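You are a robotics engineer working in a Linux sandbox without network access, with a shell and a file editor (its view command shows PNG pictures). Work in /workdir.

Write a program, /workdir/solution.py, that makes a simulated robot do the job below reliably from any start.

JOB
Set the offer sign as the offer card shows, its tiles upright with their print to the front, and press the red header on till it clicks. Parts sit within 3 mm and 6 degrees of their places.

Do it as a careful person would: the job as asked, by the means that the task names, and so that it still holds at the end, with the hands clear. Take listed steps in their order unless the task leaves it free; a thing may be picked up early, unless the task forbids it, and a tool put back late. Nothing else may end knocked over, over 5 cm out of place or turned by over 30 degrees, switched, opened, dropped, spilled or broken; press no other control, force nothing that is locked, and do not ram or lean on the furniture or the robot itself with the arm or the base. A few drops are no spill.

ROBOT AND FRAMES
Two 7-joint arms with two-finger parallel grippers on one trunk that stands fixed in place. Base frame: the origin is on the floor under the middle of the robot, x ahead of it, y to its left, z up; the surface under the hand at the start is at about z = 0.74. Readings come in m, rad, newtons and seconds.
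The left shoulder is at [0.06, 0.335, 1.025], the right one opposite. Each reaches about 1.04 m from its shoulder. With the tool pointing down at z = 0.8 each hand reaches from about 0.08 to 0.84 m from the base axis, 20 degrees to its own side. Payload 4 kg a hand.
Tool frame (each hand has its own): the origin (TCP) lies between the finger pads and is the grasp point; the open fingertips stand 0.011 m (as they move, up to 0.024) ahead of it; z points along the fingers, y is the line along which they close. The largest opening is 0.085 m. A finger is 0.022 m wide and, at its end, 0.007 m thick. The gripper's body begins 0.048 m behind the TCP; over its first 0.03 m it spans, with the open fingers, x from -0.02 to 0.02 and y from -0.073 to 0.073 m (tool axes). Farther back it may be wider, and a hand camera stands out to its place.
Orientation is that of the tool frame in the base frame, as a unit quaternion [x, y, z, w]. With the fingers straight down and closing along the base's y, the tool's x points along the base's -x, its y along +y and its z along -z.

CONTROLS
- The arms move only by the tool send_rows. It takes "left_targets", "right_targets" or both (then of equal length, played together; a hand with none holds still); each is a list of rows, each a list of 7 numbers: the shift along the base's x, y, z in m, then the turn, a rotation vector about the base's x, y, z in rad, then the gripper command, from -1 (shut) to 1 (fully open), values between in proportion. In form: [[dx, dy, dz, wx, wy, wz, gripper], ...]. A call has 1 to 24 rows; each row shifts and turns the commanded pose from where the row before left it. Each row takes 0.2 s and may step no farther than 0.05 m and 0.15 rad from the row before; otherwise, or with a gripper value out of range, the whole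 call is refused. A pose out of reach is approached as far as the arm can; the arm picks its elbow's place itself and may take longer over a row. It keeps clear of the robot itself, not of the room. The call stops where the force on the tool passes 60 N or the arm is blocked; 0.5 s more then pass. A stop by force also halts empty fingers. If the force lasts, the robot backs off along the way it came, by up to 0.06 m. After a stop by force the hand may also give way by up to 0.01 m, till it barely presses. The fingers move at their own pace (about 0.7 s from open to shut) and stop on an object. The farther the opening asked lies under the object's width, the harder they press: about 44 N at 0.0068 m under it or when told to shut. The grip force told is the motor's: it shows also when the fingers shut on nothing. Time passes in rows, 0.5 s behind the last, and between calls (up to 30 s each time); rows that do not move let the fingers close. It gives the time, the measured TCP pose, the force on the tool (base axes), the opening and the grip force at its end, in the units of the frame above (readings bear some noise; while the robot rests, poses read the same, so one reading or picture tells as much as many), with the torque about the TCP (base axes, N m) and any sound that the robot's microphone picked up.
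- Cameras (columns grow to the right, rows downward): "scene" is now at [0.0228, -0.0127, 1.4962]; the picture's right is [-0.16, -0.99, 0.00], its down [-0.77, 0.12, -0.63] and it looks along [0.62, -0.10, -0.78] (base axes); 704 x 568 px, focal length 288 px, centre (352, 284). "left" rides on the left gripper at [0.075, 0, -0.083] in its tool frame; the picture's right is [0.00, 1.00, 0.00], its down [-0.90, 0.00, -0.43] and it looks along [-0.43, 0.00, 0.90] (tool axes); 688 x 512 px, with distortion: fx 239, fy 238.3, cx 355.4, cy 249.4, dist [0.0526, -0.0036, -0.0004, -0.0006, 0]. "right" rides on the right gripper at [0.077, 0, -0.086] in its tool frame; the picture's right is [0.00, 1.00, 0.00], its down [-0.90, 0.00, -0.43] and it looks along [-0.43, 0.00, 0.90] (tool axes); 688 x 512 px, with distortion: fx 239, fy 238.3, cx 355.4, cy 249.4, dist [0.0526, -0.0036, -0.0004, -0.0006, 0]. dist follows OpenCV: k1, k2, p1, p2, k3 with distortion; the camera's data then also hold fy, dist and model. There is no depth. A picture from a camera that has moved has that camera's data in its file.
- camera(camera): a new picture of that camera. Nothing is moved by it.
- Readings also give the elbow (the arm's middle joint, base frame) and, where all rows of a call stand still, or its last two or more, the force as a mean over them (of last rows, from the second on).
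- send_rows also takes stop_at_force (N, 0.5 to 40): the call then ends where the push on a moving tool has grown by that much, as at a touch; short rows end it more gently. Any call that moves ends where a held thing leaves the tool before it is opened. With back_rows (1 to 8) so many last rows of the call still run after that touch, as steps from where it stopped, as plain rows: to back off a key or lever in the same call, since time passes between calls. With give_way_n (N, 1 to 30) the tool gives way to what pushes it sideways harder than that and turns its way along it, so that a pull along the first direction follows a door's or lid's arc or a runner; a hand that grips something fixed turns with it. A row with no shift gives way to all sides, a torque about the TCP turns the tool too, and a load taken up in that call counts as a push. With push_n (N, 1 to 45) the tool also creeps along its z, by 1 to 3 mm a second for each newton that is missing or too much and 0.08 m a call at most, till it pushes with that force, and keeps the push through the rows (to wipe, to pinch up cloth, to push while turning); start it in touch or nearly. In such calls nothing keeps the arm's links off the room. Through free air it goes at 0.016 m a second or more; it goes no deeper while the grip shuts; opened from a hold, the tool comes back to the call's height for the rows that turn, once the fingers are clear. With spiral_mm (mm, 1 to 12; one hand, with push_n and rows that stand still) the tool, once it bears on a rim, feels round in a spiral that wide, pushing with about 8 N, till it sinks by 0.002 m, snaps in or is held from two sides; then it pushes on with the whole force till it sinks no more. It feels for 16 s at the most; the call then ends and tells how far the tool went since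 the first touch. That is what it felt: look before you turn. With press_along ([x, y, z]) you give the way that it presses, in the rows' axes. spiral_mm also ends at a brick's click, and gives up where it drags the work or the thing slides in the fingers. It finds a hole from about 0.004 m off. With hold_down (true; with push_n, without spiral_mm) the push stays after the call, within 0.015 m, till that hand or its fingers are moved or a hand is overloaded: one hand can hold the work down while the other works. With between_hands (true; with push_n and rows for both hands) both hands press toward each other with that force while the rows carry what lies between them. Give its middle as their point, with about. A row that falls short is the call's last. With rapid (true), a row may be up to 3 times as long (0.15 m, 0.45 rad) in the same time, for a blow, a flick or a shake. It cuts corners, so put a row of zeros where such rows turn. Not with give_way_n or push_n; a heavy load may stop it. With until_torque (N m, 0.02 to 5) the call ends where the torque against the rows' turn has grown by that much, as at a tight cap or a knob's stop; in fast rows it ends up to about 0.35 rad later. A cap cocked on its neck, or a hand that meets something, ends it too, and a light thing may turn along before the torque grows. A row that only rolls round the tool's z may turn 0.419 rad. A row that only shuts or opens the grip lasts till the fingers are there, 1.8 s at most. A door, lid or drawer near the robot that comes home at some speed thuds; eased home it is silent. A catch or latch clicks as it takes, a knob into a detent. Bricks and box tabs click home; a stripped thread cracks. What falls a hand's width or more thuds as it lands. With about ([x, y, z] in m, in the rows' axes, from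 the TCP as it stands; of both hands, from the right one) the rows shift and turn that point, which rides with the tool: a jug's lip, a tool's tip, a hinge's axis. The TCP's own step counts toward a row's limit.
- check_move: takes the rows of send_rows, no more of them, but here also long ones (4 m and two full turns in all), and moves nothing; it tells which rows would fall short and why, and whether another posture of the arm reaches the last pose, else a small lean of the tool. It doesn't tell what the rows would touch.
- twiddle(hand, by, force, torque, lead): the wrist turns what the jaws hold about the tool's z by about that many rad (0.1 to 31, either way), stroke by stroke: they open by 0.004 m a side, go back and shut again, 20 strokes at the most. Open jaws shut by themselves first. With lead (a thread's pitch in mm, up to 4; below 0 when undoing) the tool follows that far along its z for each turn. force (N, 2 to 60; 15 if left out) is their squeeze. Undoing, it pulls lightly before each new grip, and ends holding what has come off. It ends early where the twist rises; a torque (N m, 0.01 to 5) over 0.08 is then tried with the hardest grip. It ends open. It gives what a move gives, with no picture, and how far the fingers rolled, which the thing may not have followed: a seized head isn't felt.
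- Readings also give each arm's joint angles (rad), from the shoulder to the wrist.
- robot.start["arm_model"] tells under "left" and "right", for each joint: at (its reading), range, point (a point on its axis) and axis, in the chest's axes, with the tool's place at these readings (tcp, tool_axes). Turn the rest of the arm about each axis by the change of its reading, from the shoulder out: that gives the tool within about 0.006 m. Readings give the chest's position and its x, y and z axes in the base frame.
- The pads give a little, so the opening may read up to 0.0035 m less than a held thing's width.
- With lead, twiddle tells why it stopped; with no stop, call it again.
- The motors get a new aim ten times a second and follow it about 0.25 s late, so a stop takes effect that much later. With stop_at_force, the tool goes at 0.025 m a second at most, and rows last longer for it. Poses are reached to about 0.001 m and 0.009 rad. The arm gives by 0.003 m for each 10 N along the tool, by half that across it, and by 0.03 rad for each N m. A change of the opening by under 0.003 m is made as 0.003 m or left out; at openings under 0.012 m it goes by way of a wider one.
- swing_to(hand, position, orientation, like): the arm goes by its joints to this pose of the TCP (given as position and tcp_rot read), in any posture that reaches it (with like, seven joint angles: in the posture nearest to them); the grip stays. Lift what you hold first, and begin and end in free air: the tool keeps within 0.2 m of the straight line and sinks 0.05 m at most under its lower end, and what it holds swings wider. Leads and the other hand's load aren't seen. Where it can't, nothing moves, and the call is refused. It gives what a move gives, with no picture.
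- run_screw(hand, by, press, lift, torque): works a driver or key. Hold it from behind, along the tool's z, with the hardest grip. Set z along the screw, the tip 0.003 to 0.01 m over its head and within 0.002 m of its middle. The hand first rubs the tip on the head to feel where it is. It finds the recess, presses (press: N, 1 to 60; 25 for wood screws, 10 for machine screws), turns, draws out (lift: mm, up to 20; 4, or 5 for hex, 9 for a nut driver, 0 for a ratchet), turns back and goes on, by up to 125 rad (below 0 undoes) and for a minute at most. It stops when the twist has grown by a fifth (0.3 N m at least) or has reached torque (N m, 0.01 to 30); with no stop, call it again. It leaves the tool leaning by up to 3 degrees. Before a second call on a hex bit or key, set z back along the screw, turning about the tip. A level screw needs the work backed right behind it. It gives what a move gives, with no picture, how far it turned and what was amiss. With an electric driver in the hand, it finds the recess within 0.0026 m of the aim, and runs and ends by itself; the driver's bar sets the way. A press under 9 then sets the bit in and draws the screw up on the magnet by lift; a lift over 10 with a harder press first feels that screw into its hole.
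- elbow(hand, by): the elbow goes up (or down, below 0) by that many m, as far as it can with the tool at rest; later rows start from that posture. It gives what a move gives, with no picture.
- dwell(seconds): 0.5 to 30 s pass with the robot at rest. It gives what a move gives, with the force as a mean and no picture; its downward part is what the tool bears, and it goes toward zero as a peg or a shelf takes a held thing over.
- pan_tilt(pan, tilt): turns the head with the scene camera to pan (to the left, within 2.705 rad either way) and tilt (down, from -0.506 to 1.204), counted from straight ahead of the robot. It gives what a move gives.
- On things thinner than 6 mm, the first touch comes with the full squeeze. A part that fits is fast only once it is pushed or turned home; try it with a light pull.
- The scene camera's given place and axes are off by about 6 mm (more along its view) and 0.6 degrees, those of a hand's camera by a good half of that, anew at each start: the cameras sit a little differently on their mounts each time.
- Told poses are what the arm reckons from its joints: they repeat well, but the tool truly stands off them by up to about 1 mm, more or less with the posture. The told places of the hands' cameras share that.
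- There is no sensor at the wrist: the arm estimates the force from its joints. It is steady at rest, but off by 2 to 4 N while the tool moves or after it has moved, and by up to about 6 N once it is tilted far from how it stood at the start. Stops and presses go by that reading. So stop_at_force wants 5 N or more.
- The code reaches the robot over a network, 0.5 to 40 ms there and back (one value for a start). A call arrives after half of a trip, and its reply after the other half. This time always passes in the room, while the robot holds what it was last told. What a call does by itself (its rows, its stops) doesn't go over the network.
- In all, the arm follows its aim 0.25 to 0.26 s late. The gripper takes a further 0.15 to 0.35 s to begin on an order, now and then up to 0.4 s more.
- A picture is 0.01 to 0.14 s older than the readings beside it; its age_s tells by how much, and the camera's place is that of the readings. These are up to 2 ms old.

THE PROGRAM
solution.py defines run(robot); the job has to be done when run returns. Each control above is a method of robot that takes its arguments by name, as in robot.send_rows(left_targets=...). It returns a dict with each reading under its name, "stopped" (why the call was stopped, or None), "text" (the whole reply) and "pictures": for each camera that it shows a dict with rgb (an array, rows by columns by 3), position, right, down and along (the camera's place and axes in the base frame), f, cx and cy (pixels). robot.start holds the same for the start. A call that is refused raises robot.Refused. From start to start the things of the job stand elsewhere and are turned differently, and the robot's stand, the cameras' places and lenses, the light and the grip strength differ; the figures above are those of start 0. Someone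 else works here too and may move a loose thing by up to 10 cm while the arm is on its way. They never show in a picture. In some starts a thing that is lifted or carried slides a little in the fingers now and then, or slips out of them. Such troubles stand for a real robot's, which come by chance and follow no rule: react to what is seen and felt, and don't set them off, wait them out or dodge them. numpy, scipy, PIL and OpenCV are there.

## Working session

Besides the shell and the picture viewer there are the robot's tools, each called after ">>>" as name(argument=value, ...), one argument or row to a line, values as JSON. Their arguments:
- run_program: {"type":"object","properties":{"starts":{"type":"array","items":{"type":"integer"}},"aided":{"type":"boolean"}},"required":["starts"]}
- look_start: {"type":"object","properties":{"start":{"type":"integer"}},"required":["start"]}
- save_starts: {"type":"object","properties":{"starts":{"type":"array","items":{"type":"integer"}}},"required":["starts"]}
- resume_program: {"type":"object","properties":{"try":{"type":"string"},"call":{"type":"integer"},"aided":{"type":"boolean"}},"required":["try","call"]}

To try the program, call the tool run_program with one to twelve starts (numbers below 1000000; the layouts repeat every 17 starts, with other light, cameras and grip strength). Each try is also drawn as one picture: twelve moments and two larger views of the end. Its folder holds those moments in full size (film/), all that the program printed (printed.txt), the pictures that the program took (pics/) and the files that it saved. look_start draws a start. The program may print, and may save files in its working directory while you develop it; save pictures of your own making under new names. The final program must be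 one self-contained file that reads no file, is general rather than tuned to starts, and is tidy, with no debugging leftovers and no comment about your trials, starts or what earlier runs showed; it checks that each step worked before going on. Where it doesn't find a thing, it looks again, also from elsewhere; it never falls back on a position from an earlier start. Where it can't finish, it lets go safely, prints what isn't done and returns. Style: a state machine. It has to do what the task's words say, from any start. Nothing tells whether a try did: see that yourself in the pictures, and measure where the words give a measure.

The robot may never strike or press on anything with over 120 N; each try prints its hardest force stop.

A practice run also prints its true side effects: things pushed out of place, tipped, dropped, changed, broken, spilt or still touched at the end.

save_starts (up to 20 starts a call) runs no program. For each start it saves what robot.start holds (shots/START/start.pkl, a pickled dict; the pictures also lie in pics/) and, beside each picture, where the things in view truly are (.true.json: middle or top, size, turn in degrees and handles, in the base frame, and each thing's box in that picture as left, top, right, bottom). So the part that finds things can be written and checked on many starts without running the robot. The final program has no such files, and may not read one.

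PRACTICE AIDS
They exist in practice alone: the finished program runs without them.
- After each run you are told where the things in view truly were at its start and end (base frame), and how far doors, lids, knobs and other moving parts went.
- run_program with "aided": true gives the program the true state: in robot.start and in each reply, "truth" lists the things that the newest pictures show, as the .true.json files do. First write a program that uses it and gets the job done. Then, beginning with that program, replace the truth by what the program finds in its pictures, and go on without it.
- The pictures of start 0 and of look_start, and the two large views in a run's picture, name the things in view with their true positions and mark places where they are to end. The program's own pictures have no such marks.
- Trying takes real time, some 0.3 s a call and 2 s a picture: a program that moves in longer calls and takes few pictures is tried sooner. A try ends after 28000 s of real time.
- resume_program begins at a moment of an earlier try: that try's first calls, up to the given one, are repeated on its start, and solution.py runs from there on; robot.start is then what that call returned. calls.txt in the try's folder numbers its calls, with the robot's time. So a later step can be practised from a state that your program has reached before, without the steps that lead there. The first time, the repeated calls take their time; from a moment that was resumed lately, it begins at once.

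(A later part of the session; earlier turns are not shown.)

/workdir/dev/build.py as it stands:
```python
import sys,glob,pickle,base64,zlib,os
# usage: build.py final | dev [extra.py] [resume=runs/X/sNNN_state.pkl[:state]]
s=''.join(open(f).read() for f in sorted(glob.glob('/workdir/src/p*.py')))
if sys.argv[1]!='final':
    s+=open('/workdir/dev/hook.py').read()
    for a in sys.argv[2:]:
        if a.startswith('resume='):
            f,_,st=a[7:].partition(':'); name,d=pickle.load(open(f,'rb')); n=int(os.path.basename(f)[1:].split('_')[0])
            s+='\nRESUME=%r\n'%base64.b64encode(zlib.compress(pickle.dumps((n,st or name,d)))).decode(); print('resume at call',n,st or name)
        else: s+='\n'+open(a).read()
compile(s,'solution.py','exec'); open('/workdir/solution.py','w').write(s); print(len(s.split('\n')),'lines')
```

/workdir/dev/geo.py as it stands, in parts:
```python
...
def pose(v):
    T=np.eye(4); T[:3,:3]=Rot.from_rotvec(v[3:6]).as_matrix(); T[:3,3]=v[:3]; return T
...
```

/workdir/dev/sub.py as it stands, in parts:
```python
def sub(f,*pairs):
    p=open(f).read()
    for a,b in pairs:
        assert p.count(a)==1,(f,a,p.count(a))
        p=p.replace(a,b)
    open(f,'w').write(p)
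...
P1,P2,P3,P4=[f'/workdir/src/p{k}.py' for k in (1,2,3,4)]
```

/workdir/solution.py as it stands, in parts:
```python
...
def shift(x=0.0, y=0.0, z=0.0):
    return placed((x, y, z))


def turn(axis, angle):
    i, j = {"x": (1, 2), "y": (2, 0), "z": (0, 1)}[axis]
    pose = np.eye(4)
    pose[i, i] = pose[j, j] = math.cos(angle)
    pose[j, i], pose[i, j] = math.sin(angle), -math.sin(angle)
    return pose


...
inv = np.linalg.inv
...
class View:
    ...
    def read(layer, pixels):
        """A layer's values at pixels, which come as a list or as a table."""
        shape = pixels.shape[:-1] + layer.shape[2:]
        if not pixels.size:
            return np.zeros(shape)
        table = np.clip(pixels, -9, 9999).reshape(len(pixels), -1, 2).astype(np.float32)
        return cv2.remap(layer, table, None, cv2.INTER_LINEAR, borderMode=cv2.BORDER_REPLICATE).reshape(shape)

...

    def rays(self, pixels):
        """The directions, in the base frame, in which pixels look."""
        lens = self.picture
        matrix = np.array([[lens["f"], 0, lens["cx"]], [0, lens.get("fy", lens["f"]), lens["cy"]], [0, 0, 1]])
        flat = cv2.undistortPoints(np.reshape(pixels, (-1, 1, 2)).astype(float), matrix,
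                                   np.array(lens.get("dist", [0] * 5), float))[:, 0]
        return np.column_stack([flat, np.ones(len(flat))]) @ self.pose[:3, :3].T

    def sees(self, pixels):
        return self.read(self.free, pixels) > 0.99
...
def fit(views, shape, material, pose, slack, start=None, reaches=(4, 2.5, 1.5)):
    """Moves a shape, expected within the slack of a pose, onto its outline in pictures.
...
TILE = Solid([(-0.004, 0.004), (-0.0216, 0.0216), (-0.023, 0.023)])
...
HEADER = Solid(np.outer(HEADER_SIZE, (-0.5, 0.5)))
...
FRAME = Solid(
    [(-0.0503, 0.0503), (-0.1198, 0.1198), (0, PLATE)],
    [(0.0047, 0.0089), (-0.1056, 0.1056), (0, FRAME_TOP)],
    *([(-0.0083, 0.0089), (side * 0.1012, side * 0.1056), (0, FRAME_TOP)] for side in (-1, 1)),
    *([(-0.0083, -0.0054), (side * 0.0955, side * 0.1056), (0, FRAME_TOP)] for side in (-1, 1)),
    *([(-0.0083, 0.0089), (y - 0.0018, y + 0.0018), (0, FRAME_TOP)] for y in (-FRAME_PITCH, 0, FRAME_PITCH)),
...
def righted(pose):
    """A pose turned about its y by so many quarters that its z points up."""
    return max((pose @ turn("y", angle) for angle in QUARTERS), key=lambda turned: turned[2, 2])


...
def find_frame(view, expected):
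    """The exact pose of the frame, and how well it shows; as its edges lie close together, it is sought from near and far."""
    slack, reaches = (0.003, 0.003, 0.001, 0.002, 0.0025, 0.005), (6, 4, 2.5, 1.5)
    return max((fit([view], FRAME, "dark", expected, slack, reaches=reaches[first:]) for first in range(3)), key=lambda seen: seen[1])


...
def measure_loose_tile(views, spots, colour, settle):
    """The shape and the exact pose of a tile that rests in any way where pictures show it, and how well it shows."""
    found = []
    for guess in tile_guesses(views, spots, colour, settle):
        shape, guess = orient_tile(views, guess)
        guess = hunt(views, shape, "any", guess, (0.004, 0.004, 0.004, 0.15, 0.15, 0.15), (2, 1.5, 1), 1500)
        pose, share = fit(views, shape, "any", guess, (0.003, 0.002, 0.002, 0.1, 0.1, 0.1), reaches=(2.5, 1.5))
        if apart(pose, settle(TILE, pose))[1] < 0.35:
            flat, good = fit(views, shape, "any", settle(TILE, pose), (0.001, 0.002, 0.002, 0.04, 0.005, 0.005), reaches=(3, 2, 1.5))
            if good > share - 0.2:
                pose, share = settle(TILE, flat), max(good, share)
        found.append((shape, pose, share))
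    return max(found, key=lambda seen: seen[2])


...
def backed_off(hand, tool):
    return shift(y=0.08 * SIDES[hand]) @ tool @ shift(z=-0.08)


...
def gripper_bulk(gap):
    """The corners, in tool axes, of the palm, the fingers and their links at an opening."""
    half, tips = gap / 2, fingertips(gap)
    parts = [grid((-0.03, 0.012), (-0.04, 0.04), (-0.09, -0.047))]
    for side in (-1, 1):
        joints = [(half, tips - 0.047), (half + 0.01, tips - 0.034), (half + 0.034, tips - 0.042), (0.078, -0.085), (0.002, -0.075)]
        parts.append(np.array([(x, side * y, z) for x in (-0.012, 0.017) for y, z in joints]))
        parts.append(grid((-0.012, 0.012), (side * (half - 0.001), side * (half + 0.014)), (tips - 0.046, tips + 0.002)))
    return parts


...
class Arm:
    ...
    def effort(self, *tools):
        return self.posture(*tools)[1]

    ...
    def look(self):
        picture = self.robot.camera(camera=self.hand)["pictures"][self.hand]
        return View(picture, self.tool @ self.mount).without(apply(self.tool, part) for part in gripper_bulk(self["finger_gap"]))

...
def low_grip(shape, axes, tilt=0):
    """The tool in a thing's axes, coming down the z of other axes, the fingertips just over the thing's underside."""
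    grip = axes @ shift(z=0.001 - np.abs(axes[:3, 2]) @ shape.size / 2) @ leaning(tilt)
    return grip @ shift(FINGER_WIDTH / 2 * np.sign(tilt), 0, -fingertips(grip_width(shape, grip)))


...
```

```bash
cd /workdir && sed -n 1,380p src/p4.py
```

```text
# ---------------------------------------------------------------- the job

PLACES = list(itertools.product(range(ROWS), range(COLUMNS)))
TILE_OPENING, LEEWAY = 0.062, 0.014
TILE_TILTS = 22, 26, 30, 33, 46, 52
MATERIALS = {PLAIN_TILE: "any", MARKED_TILE: "any", HEADER: "red"}
NUDGES = [(0, 0), (1, 0), (-1, 0), (0, 1), (0, -1), (2, 0), (-2, 0), (-1, -1), (1, 1), (-1, 1), (1, -1)]


class Unfinished(Exception):
    """The job can't go on."""


def tile_grip(tilt):
    """The tool in a tile's axes, holding its side edges near the top."""
    return shift(z=0.017) @ leaning(tilt) @ shift(z=-0.01)


def header_grip(side, tilt, along):
    """The tool in the header's axes, holding its faces and leaning over one end."""
    return shift(0, side * along, 0.011) @ turn("z", -side * math.pi / 2) @ leaning(tilt) @ shift(z=-0.003)


def low_grip(shape, axes, tilt=0):
    """The tool in a thing's axes, coming down the z of other axes, the fingertips just over the thing's underside."""
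    grip = axes @ shift(z=0.001 - np.abs(axes[:3, 2]) @ shape.size / 2) @ leaning(tilt)
    return grip @ shift(FINGER_WIDTH / 2 * np.sign(tilt), 0, -fingertips(grip_width(shape, grip)))


def grip_width(shape, grip):
    return round(np.abs(grip[:3, 1]) @ shape.size, 3)


class Job:
    """The state machine: each state is a method that does one step, checks it and gives the next state."""

    def __init__(self, robot):
        self.robot = robot
        self.arms = {hand: Arm(robot, hand) for hand in HANDS}
        self.arm = None
        self.frame, self.frames, self.stands, self.header = None, {}, {}, None
        self.card, self.card_place, self.sources = None, None, {}
        self.open_places = list(PLACES)
        self.standing = set()
        self.dropped, self.dropped_shape, self.dropped_read = None, None, False
        self.shape, self.held, self.final_grip, self.pressed = None, None, None, False
        self.visits, self.chance = collections.Counter(), np.random.default_rng(0)

    # ------------------------------------------------------------ getting about and looking

    def park(self, arm):
        pose = shift(0.45, arm.middle + 0.34 * SIDES[arm.hand], 1.08) @ leaning(25)
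        if apart(arm.aim, pose)[0] > 0.01:
            arm.travel(pose)

    def use(self, hand):
        """Gives an arm to work with, once the other one is out of its way."""
        for other in self.arms.values():
            if other.hand != hand:
                self.park(other)
        self.arm = self.arms[hand]
        return self.arm

    def nearest_hand(self, pose):
        return "left" if pose[1, 3] > self.arms["left"].middle / 2 else "right"

    def glance(self):
        picture = self.robot.camera(camera="scene")["pictures"]["scene"]
        return View(picture, View.told(picture))

    def scene(self):
        """A picture of the whole table with the arms out of the way."""
        for arm in self.arms.values():
            self.park(arm)
        return self.glance()

    def lookouts(self, hand, middle):
        """Pictures of the table round a point, from one place after another."""
        for back, inward, height in ((0.13, 0, 1.05), (0.2, 0.08, 1.1), (0.07, -0.05, 1.13)):
            x, y = np.clip(middle[0, 3] - back, 0.33, 0.65), middle[1, 3] - inward * SIDES[hand]
            self.use(hand).travel(shift(x, y, height) @ leaning(25))
            yield self.arm.look()

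    def search(self, hand, shape, material, middle, spread):
        """The exact pose of a thing that is on the table within a spread of a middle, or None."""
        for view in self.lookouts(hand, middle):
            for guess in sweep(view, shape, material, middle, spread):
                pose = measure(view, shape, material, guess)
                if pose is not None:
                    return on_table(*pose[:2, 3], heading(pose))
        return None

    def spot_header(self, view):
        """Notes where a picture shows the header, which is to be kept clear of till its turn."""
        self.header = next(iter(find_bars(view, self.frame @ shift(-0.15), (0.35, 0.5))), self.header)

    def seen_frame(self, view):
        """The frame as the working hand's picture shows it, and how well; else as that hand last saw it.

        Each arm reckons its pose a little differently, so it goes by what it sees itself. A level hand hides the frame."""
        pose, share = find_frame(view, self.frame)
        if share < 0.45 or self.arm.tool[2, 2] > -0.3:
            return self.frames.get(self.arm.hand, self.frame), 0.0
        self.frames[self.arm.hand] = pose
        return pose, share

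    def note_held(self, shape, pose, grip):
        """Notes how a thing that was at a pose sits in the fingers, which have squared and centred it."""
        self.shape, self.held = shape, placed((inv(self.arm.tool) @ pose)[:3, 3] * (1, 0, 1), inv(grip)[:3, :3])

    def check_held(self, view):
        """Makes sure that the working arm still has its thing, and notes how a picture shows it in the fingers."""
        if not self.arm.holds():
            raise Hindered("the held thing is gone")
        pose = find_held(view, self.shape, MATERIALS[self.shape], self.arm.tool, self.held)
        if pose is not None:
            self.held = inv(self.arm.tool) @ pose

    def view_front(self):
        arm = self.use(self.arm.hand)
        arm.carry(self.frame @ shift(-0.18, 0.04 * SIDES[arm.hand], CLEAR_HEIGHT - TABLE) @ leaning(33))
        return arm.look()

    # ------------------------------------------------------------ room on the table

    def fixtures(self):
        return [(FRAME, self.frame)] + [(STAND, stand) for stand in self.stands.values()]

    def uprights(self):
        """The corners of the frame without its plate."""
        return apply(self.frame, FRAME.corners[1:].reshape(-1, 3))

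    def standing_tiles(self):
        return [self.stands[side] @ STAND_SLOTS[slot] for side, slot in self.standing]

    def room(self, points):
        """How far points stay from the frame, the card, the stands, the tiles in them and a header that waits its turn."""
        things = self.fixtures() + [(CARD, self.card_place)] + [(TILE, tile) for tile in self.standing_tiles()]
        things += [(HEADER, self.header)] * bool(self.open_places and self.header is not None)
        return min(shape.distance(apply(inv(pose), points)) for shape, pose in things)

    def clearance(self, tool, opening):
        """How far the hand at a pose stays from the table and from what is on it."""
        points = apply(tool @ shift(z=-0.002), hand_points(opening))
        return min(self.room(points), points[:, 2].min() - TABLE)

    def crowding(self, shape, pose):
        """The cost of a place for a thing: it is to have room round it, and be near the front of the frame."""
        return apart(pose, self.frame @ shift(-0.2))[0] - 10 * min(self.room(apply(pose, shape.points)), 0.07)

    def support(self, points):
        """The heights of what is under points: the frame's plate, a stand or the table."""
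        heights = np.zeros(len(points))
        for shape, pose in self.fixtures():
            length, width, height = shape.boxes[0, :, 1]
            heights[(np.abs(apply(inv(pose), points)[:, :2]) < (length, width)).all(1)] = height
        return TABLE + heights

    def settled(self, shape, pose):
        """How a thing seen at a pose rests: with its middle as low as what is under it allows, or level on the frame."""
        pose = levelled(pose)
        if pose[2, 3] > TABLE + FRAME_TOP / 2:
            return pose
        flat = righted(pose)
        length, width, height = np.abs(inv(flat) @ pose)[:3, :3] @ shape.size / 2
        spots = grid(np.linspace(-1, 1, 15) * (length - 0.002), np.linspace(-1, 1, 25) * (width - 0.002), [1])
        along, across, bottom = linprog((0, 0, 1), -spots, -self.support(apply(flat, spots)), bounds=(None, None)).x
        tipped = flat @ shift(z=bottom - flat[2, 3]) @ turn("x", math.atan(across)) @ turn("y", -math.atan(along))
        return shift(*pose[:2, 3] - (tipped @ shift(z=height))[:2, 3]) @ tipped @ shift(z=height) @ inv(flat) @ pose

    # ------------------------------------------------------------ handling things that lie about

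    def shake(self):
        """A chance addition to a plan's cost, so that repeated hindrances bring other plans to the fore."""
        return 2 * max(0, *map(self.attempt, (self.recover, self.drag_tile, self.drag_header))) * self.chance.random()

    def ranked(self, plans):
        """The workable plans by their cost, which is their first part."""
        return sorted((plan for plan in plans if plan[0] < 12), key=lambda plan: plan[0] + self.shake())

    def fits(self, shape, pose, grip):
        tool, width = pose @ grip, grip_width(shape, grip)
        return (self.clearance(tool, width + LEEWAY) > 0.0015 and self.clearance(tool, width) > 0
                and self.clearance(poised(tool), width + LEEWAY) > 0.01)

    def grasp(self, hand, shape, pose, grip):
        """Takes a thing by a grip, measuring its pose again on the way down; tells whether the hand has it."""
        arm, width = self.use(hand), grip_width(shape, grip)
        arm.opening = width + LEEWAY
        arm.travel(poised(pose @ grip), pose @ grip)
        seen = measure(arm.look(), shape, MATERIALS[shape], pose)
        if seen is None:
            return False
        pose = slid(pose, seen)
        if not arm.move(poised(pose @ grip), pose @ grip, pace=0.01, stop_at_force=10):
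            arm.move(poised(arm.aim))
            return False
        seen = measure(arm.look(), shape, MATERIALS[shape], pose)
        if arm.take(width):
            self.note_held(shape, pose if seen is None else slid(pose, seen), grip)
        arm.move(raised(arm.aim, 0.01), poised(arm.aim), pace=0.01)
        return arm.holds()

    def drag_plans(self, shape, pose, spots):
        """The ways to set a fingertip on a thing: (cost, hand, tool, the height of the touch)."""
        for spot, tilt, yaw, spin in itertools.product(spots, (0, 25, 48), range(-180, 180, 15), QUARTERS):
            top = (righted(pose) @ shift(*spot, half_height(pose, shape)))[:3, 3]
            tool = shift(*top) @ turn("z", math.radians(yaw)) @ leaning(tilt) @ turn("z", spin)
            tool = tool @ shift(*np.sign(tool[2, :2].round(3)) * (FINGER_WIDTH / 2, 0.007), -fingertips(0))
            clearance = self.clearance(raised(tool, 0.015), 0) if tilt or not spin else 0
            for hand in HANDS if clearance > 0.003 else ():
                cost = 1.5 * any(spot) + abs(math.sin(spin)) + 0.01 / clearance
                yield cost + self.arms[hand].effort(lifted(tool), tool), hand, tool, top[2]

    def drag(self, shape, pose, spots):
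        """Draws a thing with a fingertip, set on one of some spots of its upper face, to where there is more room.

        Gives the pose that it should have then."""
        plans = self.ranked(self.drag_plans(shape, pose, spots))
        if not plans:
            raise Unfinished("a part lies where the fingers can't get at it")
        _, hand, tool, top = plans[0]
        arm = self.use(hand)
        way = min(self.free_ways(shape, pose, tool), key=lambda way: 10 * self.crowding(shape, way @ pose) + self.shake())
        arm.opening = 0
        arm.travel(poised(raised(tool, 0.015)), tool, way @ tool)
        arm.move(raised(tool, 0.02), pace=0.01, stop_at_force=6)
        if not arm.move(raised(tool, self.support(pose[None, :3, 3])[0] + 0.003 - top), pace=0.004, stop_at_force=6):
            arm.move(way @ arm.aim, pace=0.006, push_n=12, press_along=[0, 0, -1], stop_at_force=30)
        arm.move(raised(arm.tool, 0.01), poised(raised(arm.tool, 0.015)))
        return way @ pose

    def free_ways(self, shape, pose, tool):
        """The level shifts on which neither a thing nor the hand on it comes nearer to anything than it may."""
        least = min(self.room(apply(pose, shape.points)), 0) - 0.002
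        yield shift()
        for angle in np.arange(16) * math.pi / 8:
            for length in np.arange(1, 11) * 0.015:
                way = shift(length * math.cos(angle), length * math.sin(angle))
                if (self.room(apply(way @ pose, shape.points)) < least or self.clearance(raised(way @ tool, 0.005), 0) < 0.003
                        or self.arm.effort(lifted(way @ tool), way @ tool) > 12):
                    break
                yield way

    def meeting(self, taker, grip, onward):
        """The pose at which the held thing is easiest to take by a grip, from which the tool goes on to onward poses."""
        giver = self.arm
        grips = {giver.hand: inv(self.held), taker.hand: grip}
        opposed = Rotation.align_vectors([(0, 1, 0)], [grips["right"][:3, 2] - grips["left"][:3, 2]])[0].as_matrix()

        def cost(pose):
            given, taken = pose @ grips[giver.hand], pose @ grip
            return (giver.effort(given, backed_off(giver.hand, given)) + taker.effort(backed_off(taker.hand, taken), taken, *onward)
                    + 5 * max(0, given[2, 2]) + 5 * max(0, taken[2, 2]))

        return min((shift(x, self.frame[1, 3] + y, 1.04) @ turn("y", roll) @ placed((0, 0, 0), opposed)
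                    for x, y, roll in grid((0.45, 0.52), (0, -0.06, -0.12), np.radians(range(0, 360, 15)))), key=cost)

    def hand_over(self, grip, *onward):
        """The other hand takes the held thing by a grip."""
        giver, taker, width = self.arm, self.arms[OTHER[self.arm.hand]], grip_width(self.shape, grip)
        pose = self.meeting(taker, grip, onward)
        given = pose @ inv(self.held)
        giver.travel(shift(y=0.1 * SIDES[giver.hand]) @ given, given)
        taker.opening = width + 0.024
        taker.travel(backed_off(taker.hand, pose @ grip), pose @ grip, *onward)
        giver.go(given)
        try:
            taker.go(pose @ grip @ shift(z=-0.08))
            for backs in ((0.08, 0.04), (0.04, 0)):
                self.check_held(taker.look())
                taker.go(*(giver.tool @ self.held @ grip @ shift(z=-back) for back in backs), pace=0.01, stop_at_force=10)
            if not taker.take(width):
                raise Hindered("the other hand didn't get hold")
        except Hindered:
            taker.move(taker.aim @ shift(z=-0.08), backed_off(taker.hand, taker.aim))
            raise
        self.held, self.arm = inv(taker.tool) @ giver.tool @ self.held, taker
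        giver.release()
        giver.go(given @ shift(z=-0.08), backed_off(giver.hand, given))
        self.park(giver)

    def laying(self, arm):
        """The tool's pose at which the held thing lies lowest on a level at the origin; a tile is to fall on its back."""
        points = np.vstack([apply(self.held, self.shape.points), hand_points(arm.width)])

        def rested(tilt):
            tool = leaning(tilt)
            return shift(*-(tool @ self.held)[:2, 3], -apply(tool, points)[:, 2].min()) @ tool

        def cost(tool):
            thing = tool @ self.held
            return thing[2, 3] - 0.03 * (self.shape is not HEADER and thing[2, 0] < -0.35)

        return min(map(rested, range(-52, 53)), key=cost)

    def put_down(self, arm):
        """Sets what an arm holds down where the table is free."""
        if not arm.holds():
            return

        def cost(tool):
            return (20 * self.crowding(self.shape, tool @ self.held) + arm.effort(lifted(tool), tool)
                    + 20 * (self.room(apply(tool, hand_points(arm.width + 0.02))) < 0.01))

        self.spot_header(self.glance())
        laid, spots = self.laying(arm), grid((-0.18, -0.25, -0.32), (-0.16, -0.08, 0, 0.08, 0.16), QUARTERS)
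        tools = [self.frame @ shift(x, y) @ turn("z", yaw) @ laid for x, y, yaw in spots]
        tool = min(tools, key=lambda tool: cost(tool) + self.shake())
        arm.travel(raised(tool, 0.06), tool)
        arm.move(raised(tool, -0.005), pace=0.004, stop_at_force=7)
        if arm.tool[2, 3] > tool[2, 3] + 0.015 and self.attempt(self.recover) < 4:
            raise Hindered("the place isn't free")
        arm.release()
        self.dropped = None if self.shape is HEADER else tool @ self.held
        arm.move(poised(raised(arm.aim, 0.01)))

    # ------------------------------------------------------------ states: finding and reading

    def calibrate(self):
        for hand, arm in self.arms.items():
            self.park(arm)
            if not arm.calibrate(self.robot.start["pictures"][hand]):
                arm.calibrate(arm.look().picture)
        return self.survey

    def survey(self):
        view, ahead = self.scene(), on_table(0.7, 0)
        frames = sweep(view, FRAME, "dark", ahead, (0.22, 0.33, 0.4))
        stands = sweep(view, STAND, "wood", ahead, (0.3, 0.6, 0.78), 2)
        middle, spread = (frames[0], (0.045, 0.045, 0.13)) if frames else (ahead, (0.22, 0.33, 0.4))
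        self.frame = self.search(self.nearest_hand(middle), FRAME, "dark", middle, spread)
        if self.frame is None:
            self.robot.pan_tilt(pan=0, tilt=0.85)
            return self.survey
        for hand, side in SIDES.items():
            self.arms[hand].middle = self.frame[1, 3]
            beside = [stand for stand in stands if side * (stand[1, 3] - self.frame[1, 3]) > 0]
            self.stands[hand] = beside[0] if beside else self.frame @ shift(-0.05, 0.3 * side)
        self.spot_header(view)
        return self.read_offer

    def read_offer(self):
        eyes = [("left", 0.08, 1.07), ("left", 0.13, 1.04), ("left", 0.05, 1.1)]
        for hand, back, height in eyes[self.attempt(self.read_offer) % 3:] + [("right", 0.08, 1.07)]:
            arm, x, y = self.use(hand), self.frame[0, 3], self.frame[1, 3] + 0.3 * SIDES[hand]
            middle = np.array([x + 0.22, y, TABLE + 0.13])
            tool = arm.vantage(np.array([x - back, y, height]), middle + grid([0], (-0.18, 0.18), (-0.13, 0.1)))
            if tool is not None:
                arm.travel(tool)
                self.card, self.card_place = read_card(arm.look(), middle), shift(*middle)
                if self.card:
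                    return self.read_tiles
        return self.read_offer

    def read_tiles(self):
        attempt, prints, self.standing = self.attempt(self.read_tiles), {}, set()
        for hand in HANDS:
            stand = self.locate_stand(hand)
            eye = (stand @ shift(-0.21, 0, 0.2) @ shift(*0.03 * np.array(NUDGES[attempt])))[:3, 3]
            tool = self.arm.vantage(eye, apply(stand, grid((-0.1, 0.1), (-0.1, 0.1), (0, 0.05))))
            if tool is None:
                return self.read_tiles
            self.arm.travel(tool)
            shown, filled = read_stand(self.arm.look(), stand)
            prints.update(zip(itertools.product([hand], range(len(shown))), shown))
            self.standing.update(itertools.product([hand], filled.tolist()))
        likeness = np.array([[shown.likeness(self.card[place]) for shown in prints.values()] for place in self.open_places])
        places, tiles = linear_sum_assignment(-likeness)
        if likeness[places, tiles].min() < 0.89 - 0.015 * attempt:
            return self.read_offer
        self.sources = {self.open_places[place]: list(prints)[tile] for place, tile in zip(places, tiles)}
        self.standing.update(self.sources.values())
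        return self.pick_tile

    def locate_stand(self, hand):
        stand = self.search(hand, STAND, "wood", self.stands[hand], (0.135, 0.135, 0.65))
        if stand is None:
```

```bash
cd /workdir && sed -n 381,760p src/p4.py
```

```text
            raise Unfinished(f"the {hand} tile stand isn't to be found")
        self.stands[hand] = stand
        return stand

    # ------------------------------------------------------------ states: the tiles

    def mouth(self, frame, column):
        """The middle of a column's opening at the top of the frame."""
        return levelled(frame @ shift(*place_in_frame(0, column)[:2, 3], FRAME_TOP))

    def pick_tile(self):
        place = self.open_places[0]
        side, slot = self.sources[place]
        tile, above = self.stands[side] @ STAND_SLOTS[slot], raised(self.mouth(self.frame, place[1]), 0.04)
        arm = self.use(side)
        grip = tile_grip(min(TILE_TILTS, key=lambda tilt: (tilt > 40) + arm.effort(above @ tile_grip(tilt))
                             + arm.effort(*np.array([raised(tile, 0.2), tile]) @ tile_grip(tilt))))
        arm.opening = TILE_OPENING
        arm.travel(raised(tile @ grip, 0.05), tile @ grip)
        view = arm.look()
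        stand = measure(view, STAND, "wood", self.stands[side])
        if stand is None:
            return self.find_stand
        self.stands[side] = on_table(*stand[:2, 3], heading(stand))
        tile = self.stands[side] @ STAND_SLOTS[slot]
        found, share = find_standing_tile(view, tile)
        self.standing.discard((side, slot))
        if share < 0.8 and not shows_tile(view, tile, self.card[place].colour):
            return self.find_dropped_tile
        if self.take_standing(found, grip):
            return self.carry_tile
        return self.find_dropped_tile if self.attempt(self.pick_tile) % 2 else self.find_stand

    def take_standing(self, tile, grip):
        """Draws a tile out of its slot, measuring its pose again before the fingers shut; tells whether the hand has it."""
        arm = self.arm
        if tile is None or not arm.move(raised(levelled(tile) @ grip, 0.035), levelled(tile) @ grip, pace=0.01, stop_at_force=10):
            return False
        tile = find_standing_tile(arm.look(), levelled(tile))[0]
        if tile is None or not arm.take(TILE_SIZE[1]):
            return False
        self.note_held(MARKED_TILE, tile, grip)
        arm.move(raised(arm.aim, 0.025), pace=0.008)
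        return True

    def find_stand(self):
        self.locate_stand(self.sources[self.open_places[0]][0])
        return self.pick_tile

    def carry_tile(self):
        """Brings the tile to its column by way of the frame's front."""
        arm = self.arm
        if not arm.holds():
            return self.pick_tile
        above = raised(self.mouth(self.frame, self.open_places[0][1]), TILE_SIZE[2] / 2 + 0.016) @ inv(self.held)
        before = shift(-0.1) @ above
        if arm.aim[0, 3] > before[0, 3]:
            arm.go(lifted(arm.aim), shift(before[0, 3] - arm.aim[0, 3]) @ lifted(arm.aim))
        arm.carry(before, above)
        arm.go(above, pace=0.025)
        return self.insert_tile

    def line_up(self, nudge, doubted, frames):
        """Holds the tile just over its column as pictures show the two; gives the tool's pose there."""
        arm = self.arm
        for _ in range(3):
            view = arm.look()
            tile = find_held_tile(view, arm.tool @ self.held, doubted)
            if tile is not None:
                self.held = inv(arm.tool) @ tile
            frames.append(self.seen_frame(view))
            mouth = self.mouth(max(frames, key=lambda seen: seen[1])[0], self.open_places[0][1])
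            above = mouth @ shift(*0.0013 * np.array(nudge), TILE_SIZE[2] / 2 + 0.007) @ inv(self.held)
            distance, angle = apart(arm.tool, above)
            arm.move(above, pace=0.01)
            if distance < 0.004 and angle < 0.06 or not arm.holds():
                break
        return above

    def insert_tile(self):
        """Lowers the tile into its column and lets it drop; one that won't go in is put down and taken afresh."""
        arm, frames = self.arm, []
        for count, nudge in enumerate(NUDGES[:1] + NUDGES[:5 + 2 * self.attempt(self.insert_tile)]):
            above = self.line_up(nudge, count > 0, frames)
            if arm.holds():
                arm.move(raised(above, -0.026), pace=0.005, stop_at_force=8)
            if not arm.holds():
                return self.check_tile
            if above[2, 3] - arm.tool[2, 3] > 0.019:
                arm.release(0.012)
                return self.check_tile
            arm.move(raised(above, 0.003), pace=0.01)
        return self.shift_tile

    def check_tile(self):
        place = self.open_places[0]
        view = self.view_front()
        if not shows_tile(view, self.seen_frame(view)[0] @ place_in_frame(*place), self.card[place].colour):
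            return self.pick_tile
        self.open_places, self.dropped = self.open_places[1:], None
        return self.pick_tile if self.open_places else self.find_header

    # ------------------------------------------------------------ states: a tile that was dropped

    def stray_tiles(self, view):
        """How tiles would lie where a picture shows patches of their size and colour outside the slots and the frame."""
        known = [self.uprights()] + [apply(tile, TILE.corners[0] * (2.2, 1.25, 1.25)) for tile in self.standing_tiles()]
        if self.header is not None:
            known.append(apply(self.header, HEADER.corners[0] * (1, 0.4, 1)))
        view = view.without(known)
        return [self.settled(TILE, pose @ turn("y", math.pi / 2))
                for material in (self.card[self.open_places[0]].colour, "tile")
                for pose, length, _ in patches(view, material, TABLE + 0.012, self.frame @ shift(-0.17), (0.27, 0.48))
                if 0.028 < length < 0.08]

    def likely_spots(self):
        """Where the wanted tile may be: where it was left, then wherever pictures of the table show something like it."""
        if self.dropped is not None:
            yield self.dropped
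        side = self.sources[self.open_places[0]][0]
        middle, passed = self.frame @ shift(-0.1, 0.12 * SIDES[side]), []
        for view in itertools.chain(self.lookouts(side, middle), self.lookouts(OTHER[side], self.frame)):
            self.spot_header(view)
            for spot in self.stray_tiles(view):
                if all(apart(spot, other)[0] > 0.03 for other in passed):
                    passed.append(spot)
                    yield spot

    def find_dropped_tile(self):
        return next(filter(None, map(self.inspect, self.likely_spots())), self.find_stand)

    def close_looks(self, spot):
        """Pictures of a spot from several sides, as a tile's face may glare in some."""
        arm = self.use(self.nearest_hand(spot))
        for back, aside in ((0.1, 0.1), (0.1, -0.1), (0, 0), (0.16, 0), (0, 0.16), (0, -0.16)):
            eye = np.array([min(spot[0, 3] - back, 0.72), spot[1, 3] + aside * SIDES[arm.hand], CLEAR_HEIGHT + 0.08])
            tool = arm.vantage(eye, spot[:3, 3] + grid((-0.05, 0.05), (-0.05, 0.05), [0]))
            if tool is not None:
                arm.travel(tool)
                yield arm.look()

    def inspect(self, spot):
        """The state that deals with the wanted tile if that may be what rests at a spot, else None."""
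        wanted, views, spots = self.card[self.open_places[0]], [], []
        for count, view in enumerate(self.close_looks(spot), 1):
            near = min(self.stray_tiles(view), key=lambda near: apart(near, spot)[0], default=None)
            if near is not None and apart(near, spot)[0] < 0.04:
                behind = view.pose[0, 3] < self.frame[0, 3] < near[0, 3]
                views.append(view.without([self.uprights()] * int(behind)))
                spots.append(near)
            if len(views) == 4 or count - len(views) == 4:
                break
        if len(views) < 2:
            return None
        shape, tile, share = measure_loose_tile(views, spots, wanted.colour, self.settled)
        if (np.median([colour_share(view, tile, wanted.colour) for view in views]) < 0.72
                or apply(tile, TILE.points)[:, 2].min() < TABLE - 0.01
                or any(apart(tile, other)[0] < 0.014 for other in self.standing_tiles())):
            return None
        likeness = [read_tile(view, tile).likeness(wanted) for view in views if shape is MARKED_TILE and facing(view, tile) > 0.6]
        if share > 0.6 and likeness and max(likeness) < 0.87 - 0.02 * self.attempt(self.find_dropped_tile):
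            return None
        self.dropped, self.dropped_shape, self.dropped_read = tile, shape, bool(likeness)
        return self.pick_dropped_tile if share > 0.6 else self.drag_tile

    def tile_plans(self, tile):
        """The ways to take up a tile that rests at a pose: (cost, hand, grip, the state that follows)."""
        above, face = raised(self.mouth(self.frame, self.open_places[0][1]), 0.04), turn("y", -math.pi / 2)
        for hand, arm in self.arms.items():
            if self.dropped_read:
                grip = low_grip(TILE, face @ shift(0.014))
                cost = arm.effort(lifted(tile @ grip), tile @ grip) + arm.effort(withdrawn(above @ grip), above @ grip)
                yield cost, hand, grip, self.carry_tile
            for back, angle in itertools.product((0, math.pi), QUARTERS):
                axes = turn("z", back) @ turn("x", angle)
                grips = [(1 + abs(tilt) / 50, axes @ tile_grip(tilt)) for tilt in (0, 25, -25, 45)]
                grips += [(abs(tilt) / 20 + 800 * lift + 50 * abs(along), low_grip(TILE, axes @ face @ shift(along, 0, lift), tilt))
                          for tilt in (0, 20, -20, 38, -38, 60, -60)
                          for lift, along in ((0, 0), (0, -0.01), (0, 0.01), (0.0015, 0), (0.003, 0))]
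                for awkward, grip in grips:
                    if (tile @ grip)[2, 2] < -0.45:
                        cost = awkward + arm.effort(lifted(tile @ grip), tile @ grip)
                        if back and not awkward:
                            yield cost, hand, grip, self.turn_tile
                        else:
                            yield cost + 3 + (grip[0, 2] < -0.5), hand, grip, self.shift_tile

    def pick_dropped_tile(self):
        tile = self.dropped
        for _, hand, grip, onward in self.ranked(self.tile_plans(tile)):
            if self.fits(TILE, tile, grip):
                if self.grasp(hand, self.dropped_shape, tile, grip):
                    self.dropped = None
                    return onward
                return self.drag_tile if self.attempt(self.pick_dropped_tile) % 2 else self.find_dropped_tile
        return self.drag_tile

    def drag_tile(self):
        self.dropped = self.drag(TILE, self.dropped, 0.014 * np.array(NUDGES[:5]))
        return self.find_dropped_tile

    def shift_tile(self):
        self.put_down(self.arm)
        return self.find_dropped_tile

    def turn_tile(self):
        """The other hand takes a tile that lay on its face from the front, by the other two edges."""
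        across = turn("x", math.pi / 2 * (abs(self.held[1, 1]) > 0.5))
        self.hand_over(across @ shift(TILE_SIZE[0] / 2 + 0.006) @ leaning(90) @ shift(z=-fingertips(TILE_SIZE[1])))
        return self.shift_tile

    # ------------------------------------------------------------ states: the header

    def seat(self, frame):
        """The header's pose when it is home on the frame."""
        return levelled(frame @ shift(-0.0003, 0, FRAME_TOP + HEADER_SIZE[2] / 2 - HEADER_SKIRT))

    def find_header(self):
        middle = self.frame @ shift(-0.15)
        middle = next(iter(find_bars(self.scene(), middle, (0.35, 0.6))), middle)
        bars = []
        for view in self.lookouts(self.nearest_hand(middle), middle):
            for bar in find_bars(view, middle, (0.35, 0.5)):
                header = measure_header(view, bar, self.settled)
                self.header = None if header is None else self.read_header(header)
                if self.header is not None:
                    return self.pick_header
                bars.append(bar if header is None else header)
        if len(bars) > 1 and apart(bars[-1], bars[-2])[0] < 0.03:
            self.header = bars[-1]
            return self.drag_header
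        self.robot.pan_tilt(pan=0, tilt=0.85 + 0.1 * (self.attempt(self.find_header) % 3))
        return self.find_header

    def read_header(self, header):
        """The header's pose with its top told from its open side, by looks from either side; or None."""
        arm, flat = self.arm, righted(header)
        for eye in sorted(apply(flat, grid((-0.15, 0.15), (0, 0.08), [0.2])), key=lambda eye: eye[0]):
            tool = arm.vantage(eye, apply(flat, grid([0], (-0.12, 0.12), [0])))
            if tool is not None and self.clearance(tool, arm.opening) > 0.02 and tool[2, 3] > TABLE + 0.08:
                arm.travel(tool)
                view = arm.look()
                pose = measure(view, HEADER, "red", header)
                pose = None if pose is None else orient_header(view, pose)
                if pose is not None:
                    return pose
        return None

    def header_plans(self):
        """The ways to get the header onto the frame: (cost, its pose, hand, grip, the other hand's grip or None)."""
        above, found = raised(self.seat(self.frame), 0.02), self.settled(HEADER, self.header)
        for hand, tilt in itertools.product(HANDS, (20, 30, 40, 50)):
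            arm, other, side = self.arms[hand], self.arms[OTHER[hand]], SIDES[hand]
            for header in (found, found @ turn("z", math.pi)):
                if header[2, 2] > 0.9:
                    for along in (0, 0.025, -0.025):
                        grip = header_grip(side, tilt, along)
                        cost = arm.effort(*np.array([header, raised(header, 0.22)]) @ grip) + arm.effort(above @ grip)
                        yield cost + tilt / 50 + 10 * abs(along), header, hand, grip, None
                elif tilt > 20:
                    final = header_grip(side, tilt, 0.03)
                    grip = low_grip(HEADER, inv(header) @ righted(header) @ shift(y=-0.025 * side) @ turn("z", -side * math.pi / 2))
                    cost = other.effort(*np.array([header, raised(header, 0.22)]) @ grip) + arm.effort(above @ final)
                    yield cost + tilt / 50, header, OTHER[hand], grip, final

    def pick_header(self):
        for _, header, hand, grip, self.final_grip in self.ranked(self.header_plans()):
            if self.fits(HEADER, header, grip):
                if not self.grasp(hand, HEADER, header, grip):
                    return self.find_header
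                return self.set_header if self.final_grip is None else self.turn_header
        return self.drag_header

    def drag_header(self):
        self.drag(HEADER, self.header, grid([0], (0, 0.05, -0.05)))
        return self.find_header

    def turn_header(self):
        above = raised(self.seat(self.frame), 0.02)
        self.hand_over(self.final_grip, above @ self.final_grip)
        self.arm.travel(self.hover() @ inv(self.held), above @ inv(self.held))
        return self.set_header

    def hover(self):
        """Where the header is held for a look at it and the frame together."""
        return self.seat(self.frame) @ shift(-0.1, 0, HEADER_SKIRT + 0.02)

    def set_header(self):
        arm = self.arm
        arm.carry(self.hover() @ inv(self.held), self.seat(self.frame) @ inv(self.held))
        view = arm.look()
        self.check_held(view)
        seat = self.seat(self.seen_frame(view)[0])
        arm.go(self.hover() @ inv(self.held))
        arm.clicked = self.pressed = False
        for count, nudge in enumerate(NUDGES[:1] + NUDGES):
            arm.go(raised(seat, HEADER_SKIRT + 0.02) @ inv(self.held), pace=0.02)
            self.check_held(arm.look())
            seated = seat @ shift(*0.0015 * np.array(nudge)) @ inv(self.held)
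            arm.go(raised(seated, HEADER_SKIRT + 0.02), raised(seated, HEADER_SKIRT + 0.004), pace=0.01)
            arm.move(raised(seated, -0.004), pace=0.003, stop_at_force=10)
            if not arm.holds() or arm.tool[2, 3] - seated[2, 3] < 0.003 + 0.0005 * min(count, 4):
                arm.release()
                arm.go(raised(arm.aim, 0.05))
                return self.check_header
        raise Unfinished("the header doesn't go onto the frame")

    def check_header(self):
        view = self.view_front()
        seat = self.seat(self.seen_frame(view)[0])
        start = hunt([view], HEADER, "red", raised(seat, 0.004), (0.008, 0.03, 0.006, 0.04, 0, 0.05))
        header, share = fit([view], HEADER, "red", start, (0.003, 0.005, 0.003, 0.03, 0.02, 0.03))
        if share < 0.5:
            return self.find_header
        ends = grid([0], (-0.1, 0.1), [0])
        misses = apply(inv(seat) @ header, ends) - ends
        if np.abs(misses[:, :2]).max() > 0.005 or misses[:, 2].max() > 0.003:
            self.header, self.pressed = header, False
            return self.pick_header
        return None if self.pressed else self.press_header

    def press_header(self):
        arm = self.arm
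        touch = self.seat(self.frame) @ shift(0.009, 0, HEADER_SIZE[2] / 2 + 0.006) @ leaning(33) @ shift(z=-fingertips(0))
        arm.opening = 0
        arm.travel(raised(touch, 0.02))
        arm.move(raised(touch, -0.006), pace=0.004, stop_at_force=8)
        for _ in range(16):
            if arm.clicked or np.linalg.norm(arm["force"]) > 51 or touch[2, 3] - arm.tool[2, 3] > 0.008:
                break
            arm.push(0.003)
        self.pressed = arm.clicked or (np.linalg.norm(arm["force"]) > 48 and self.attempt(self.press_header) > 0)
        arm.move(raised(touch, 0.03), pace=0.01)
        arm.grip(FULL_GAP)
        return self.check_header

    # ------------------------------------------------------------ the machine

    def attempt(self, state):
        """How often the job has been in a state before, since the last tile went in."""
        return self.visits[state.__name__, len(self.open_places)] - 1

    def step(self, state):
        self.visits[state.__name__, len(self.open_places)] += 1
        if self.attempt(state) > 7:
            raise Unfinished(f"the step '{state.__name__}' keeps failing")
        try:
            return state()
        except Hindered:
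            return self.recover

    def recover(self):
        """Frees the hands and takes the job up again where it stands."""
        self.free_hands()
        if not self.sources:
            return self.survey
        return self.check_tile if self.open_places else self.check_header

    def free_hands(self):
        for arm in sorted(self.arms.values(), key=Arm.holds):
            self.put_down(arm)
            self.park(arm)

    def run(self):
        state = self.calibrate
        try:
            while state:
                state = self.step(state)
            print("The sign is set and the header is on.")
        except (Unfinished, self.robot.Refused) as trouble:
            missing = f"{len(self.open_places)} of the tiles and the header" if self.open_places else "the header"
            print(f"Not done: {missing} couldn't be set ({trouble}).")
        for _ in range(3):
            with contextlib.suppress(Hindered, self.robot.Refused):
                self.free_hands()
                break


def run(robot):
    Job(robot).run()
```

```bash
cd /workdir && cat dev/sub.py && python3 - <<'EOF'
import sys
sys.path.insert(0,'dev')
from sub import *
sub(P1, ('''    def rays(self, pixels):
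        """The directions, in the base frame, in which pixels look."""
        lens = self.picture
        matrix = np.array([[lens["f"], 0, lens["cx"]], [0, lens.get("fy", lens["f"]), lens["cy"]], [0, 0, 1]])
        flat = cv2.undistortPoints(np.reshape(pixels, (-1, 1, 2)).astype(float), matrix,
                                   np.array(lens.get("dist", [0] * 5), float))[:, 0]
        return np.column_stack([flat, np.ones(len(flat))]) @ self.pose[:3, :3].T

''', ''))
sub(P2, ('''    return max((fit([view], FRAME, "dark", expected, slack, reaches=reaches[first:]) for first in range(3)), key=lambda seen: seen[1])
''','''    fits = [fit([view], FRAME, "dark", expected, slack, reaches=reaches[first:]) for first in range(3)]
    return max(fits, key=lambda seen: seen[1])
'''),
('''            flat, good = fit(views, shape, "any", settle(TILE, pose), (0.001, 0.002, 0.002, 0.04, 0.005, 0.005), reaches=(3, 2, 1.5))
''','''            slack = (0.001, 0.002, 0.002, 0.04, 0.005, 0.005)
            flat, good = fit(views, shape, "any", settle(TILE, pose), slack, reaches=(3, 2, 1.5))
'''))
sub(P3, ('''        joints = [(half, tips - 0.047), (half + 0.01, tips - 0.034), (half + 0.034, tips - 0.042), (0.078, -0.085), (0.002, -0.075)]
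''','''        joints = [(half, tips - 0.047), (half + 0.01, tips - 0.034), (half + 0.034, tips - 0.042),
                  (0.078, -0.085), (0.002, -0.075)]
'''))
sub(P4, ('''            return (giver.effort(given, backed_off(giver.hand, given)) + taker.effort(backed_off(taker.hand, taken), taken, *onward)
                    + 5 * max(0, given[2, 2]) + 5 * max(0, taken[2, 2]))
''','''            return (giver.effort(given, backed_off(giver.hand, given)) + 5 * max(0, given[2, 2])
                    + taker.effort(backed_off(taker.hand, taken), taken, *onward) + 5 * max(0, taken[2, 2]))
'''),
('''                grips += [(abs(tilt) / 20 + 800 * lift + 50 * abs(along), low_grip(TILE, axes @ face @ shift(along, 0, lift), tilt))
''','''                grips += [(abs(tilt) / 20 + 800 * lift + 50 * abs(along),
                           low_grip(TILE, axes @ face @ shift(along, 0, lift), tilt))
'''),
('''                    grip = low_grip(HEADER, inv(header) @ righted(header) @ shift(y=-0.025 * side) @ turn("z", -side * math.pi / 2))
''','''                    axes = inv(header) @ righted(header) @ shift(y=-0.025 * side) @ turn("z", -side * math.pi / 2)
                    grip = low_grip(HEADER, axes)
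'''))
EOF
python3 dev/build.py final && wc -l solution.py && python3 -m pyflakes solution.py 2>&1 | head; python3 -c "import ast;ast.parse(open('solution.py').read())"; awk 'length>130' solution.py | wc -l; grep -n "open(\|pickle\|DEBUG\|truth\|print(" solution.py; cp -r src dev/src_037
```

```text
def sub(f,*pairs):
    p=open(f).read()
    for a,b in pairs:
        assert p.count(a)==1,(f,a,p.count(a))
        p=p.replace(a,b)
    open(f,'w').write(p)
def between(f,a,b,new):
    s=open(f).read(); assert s.count(a)==1,(a,s.count(a)); i=s.index(a); j=s.index(b,i); open(f,'w').write(s[:i]+new+s[j:])
P1,P2,P3,P4=[f'/workdir/src/p{k}.py' for k in (1,2,3,4)]
1702 lines
1701 solution.py
python3.13: No module named pyflakes
0
1690:            print("The sign is set and the header is on.")
1693:            print(f"Not done: {missing} couldn't be set ({trouble}).")
```

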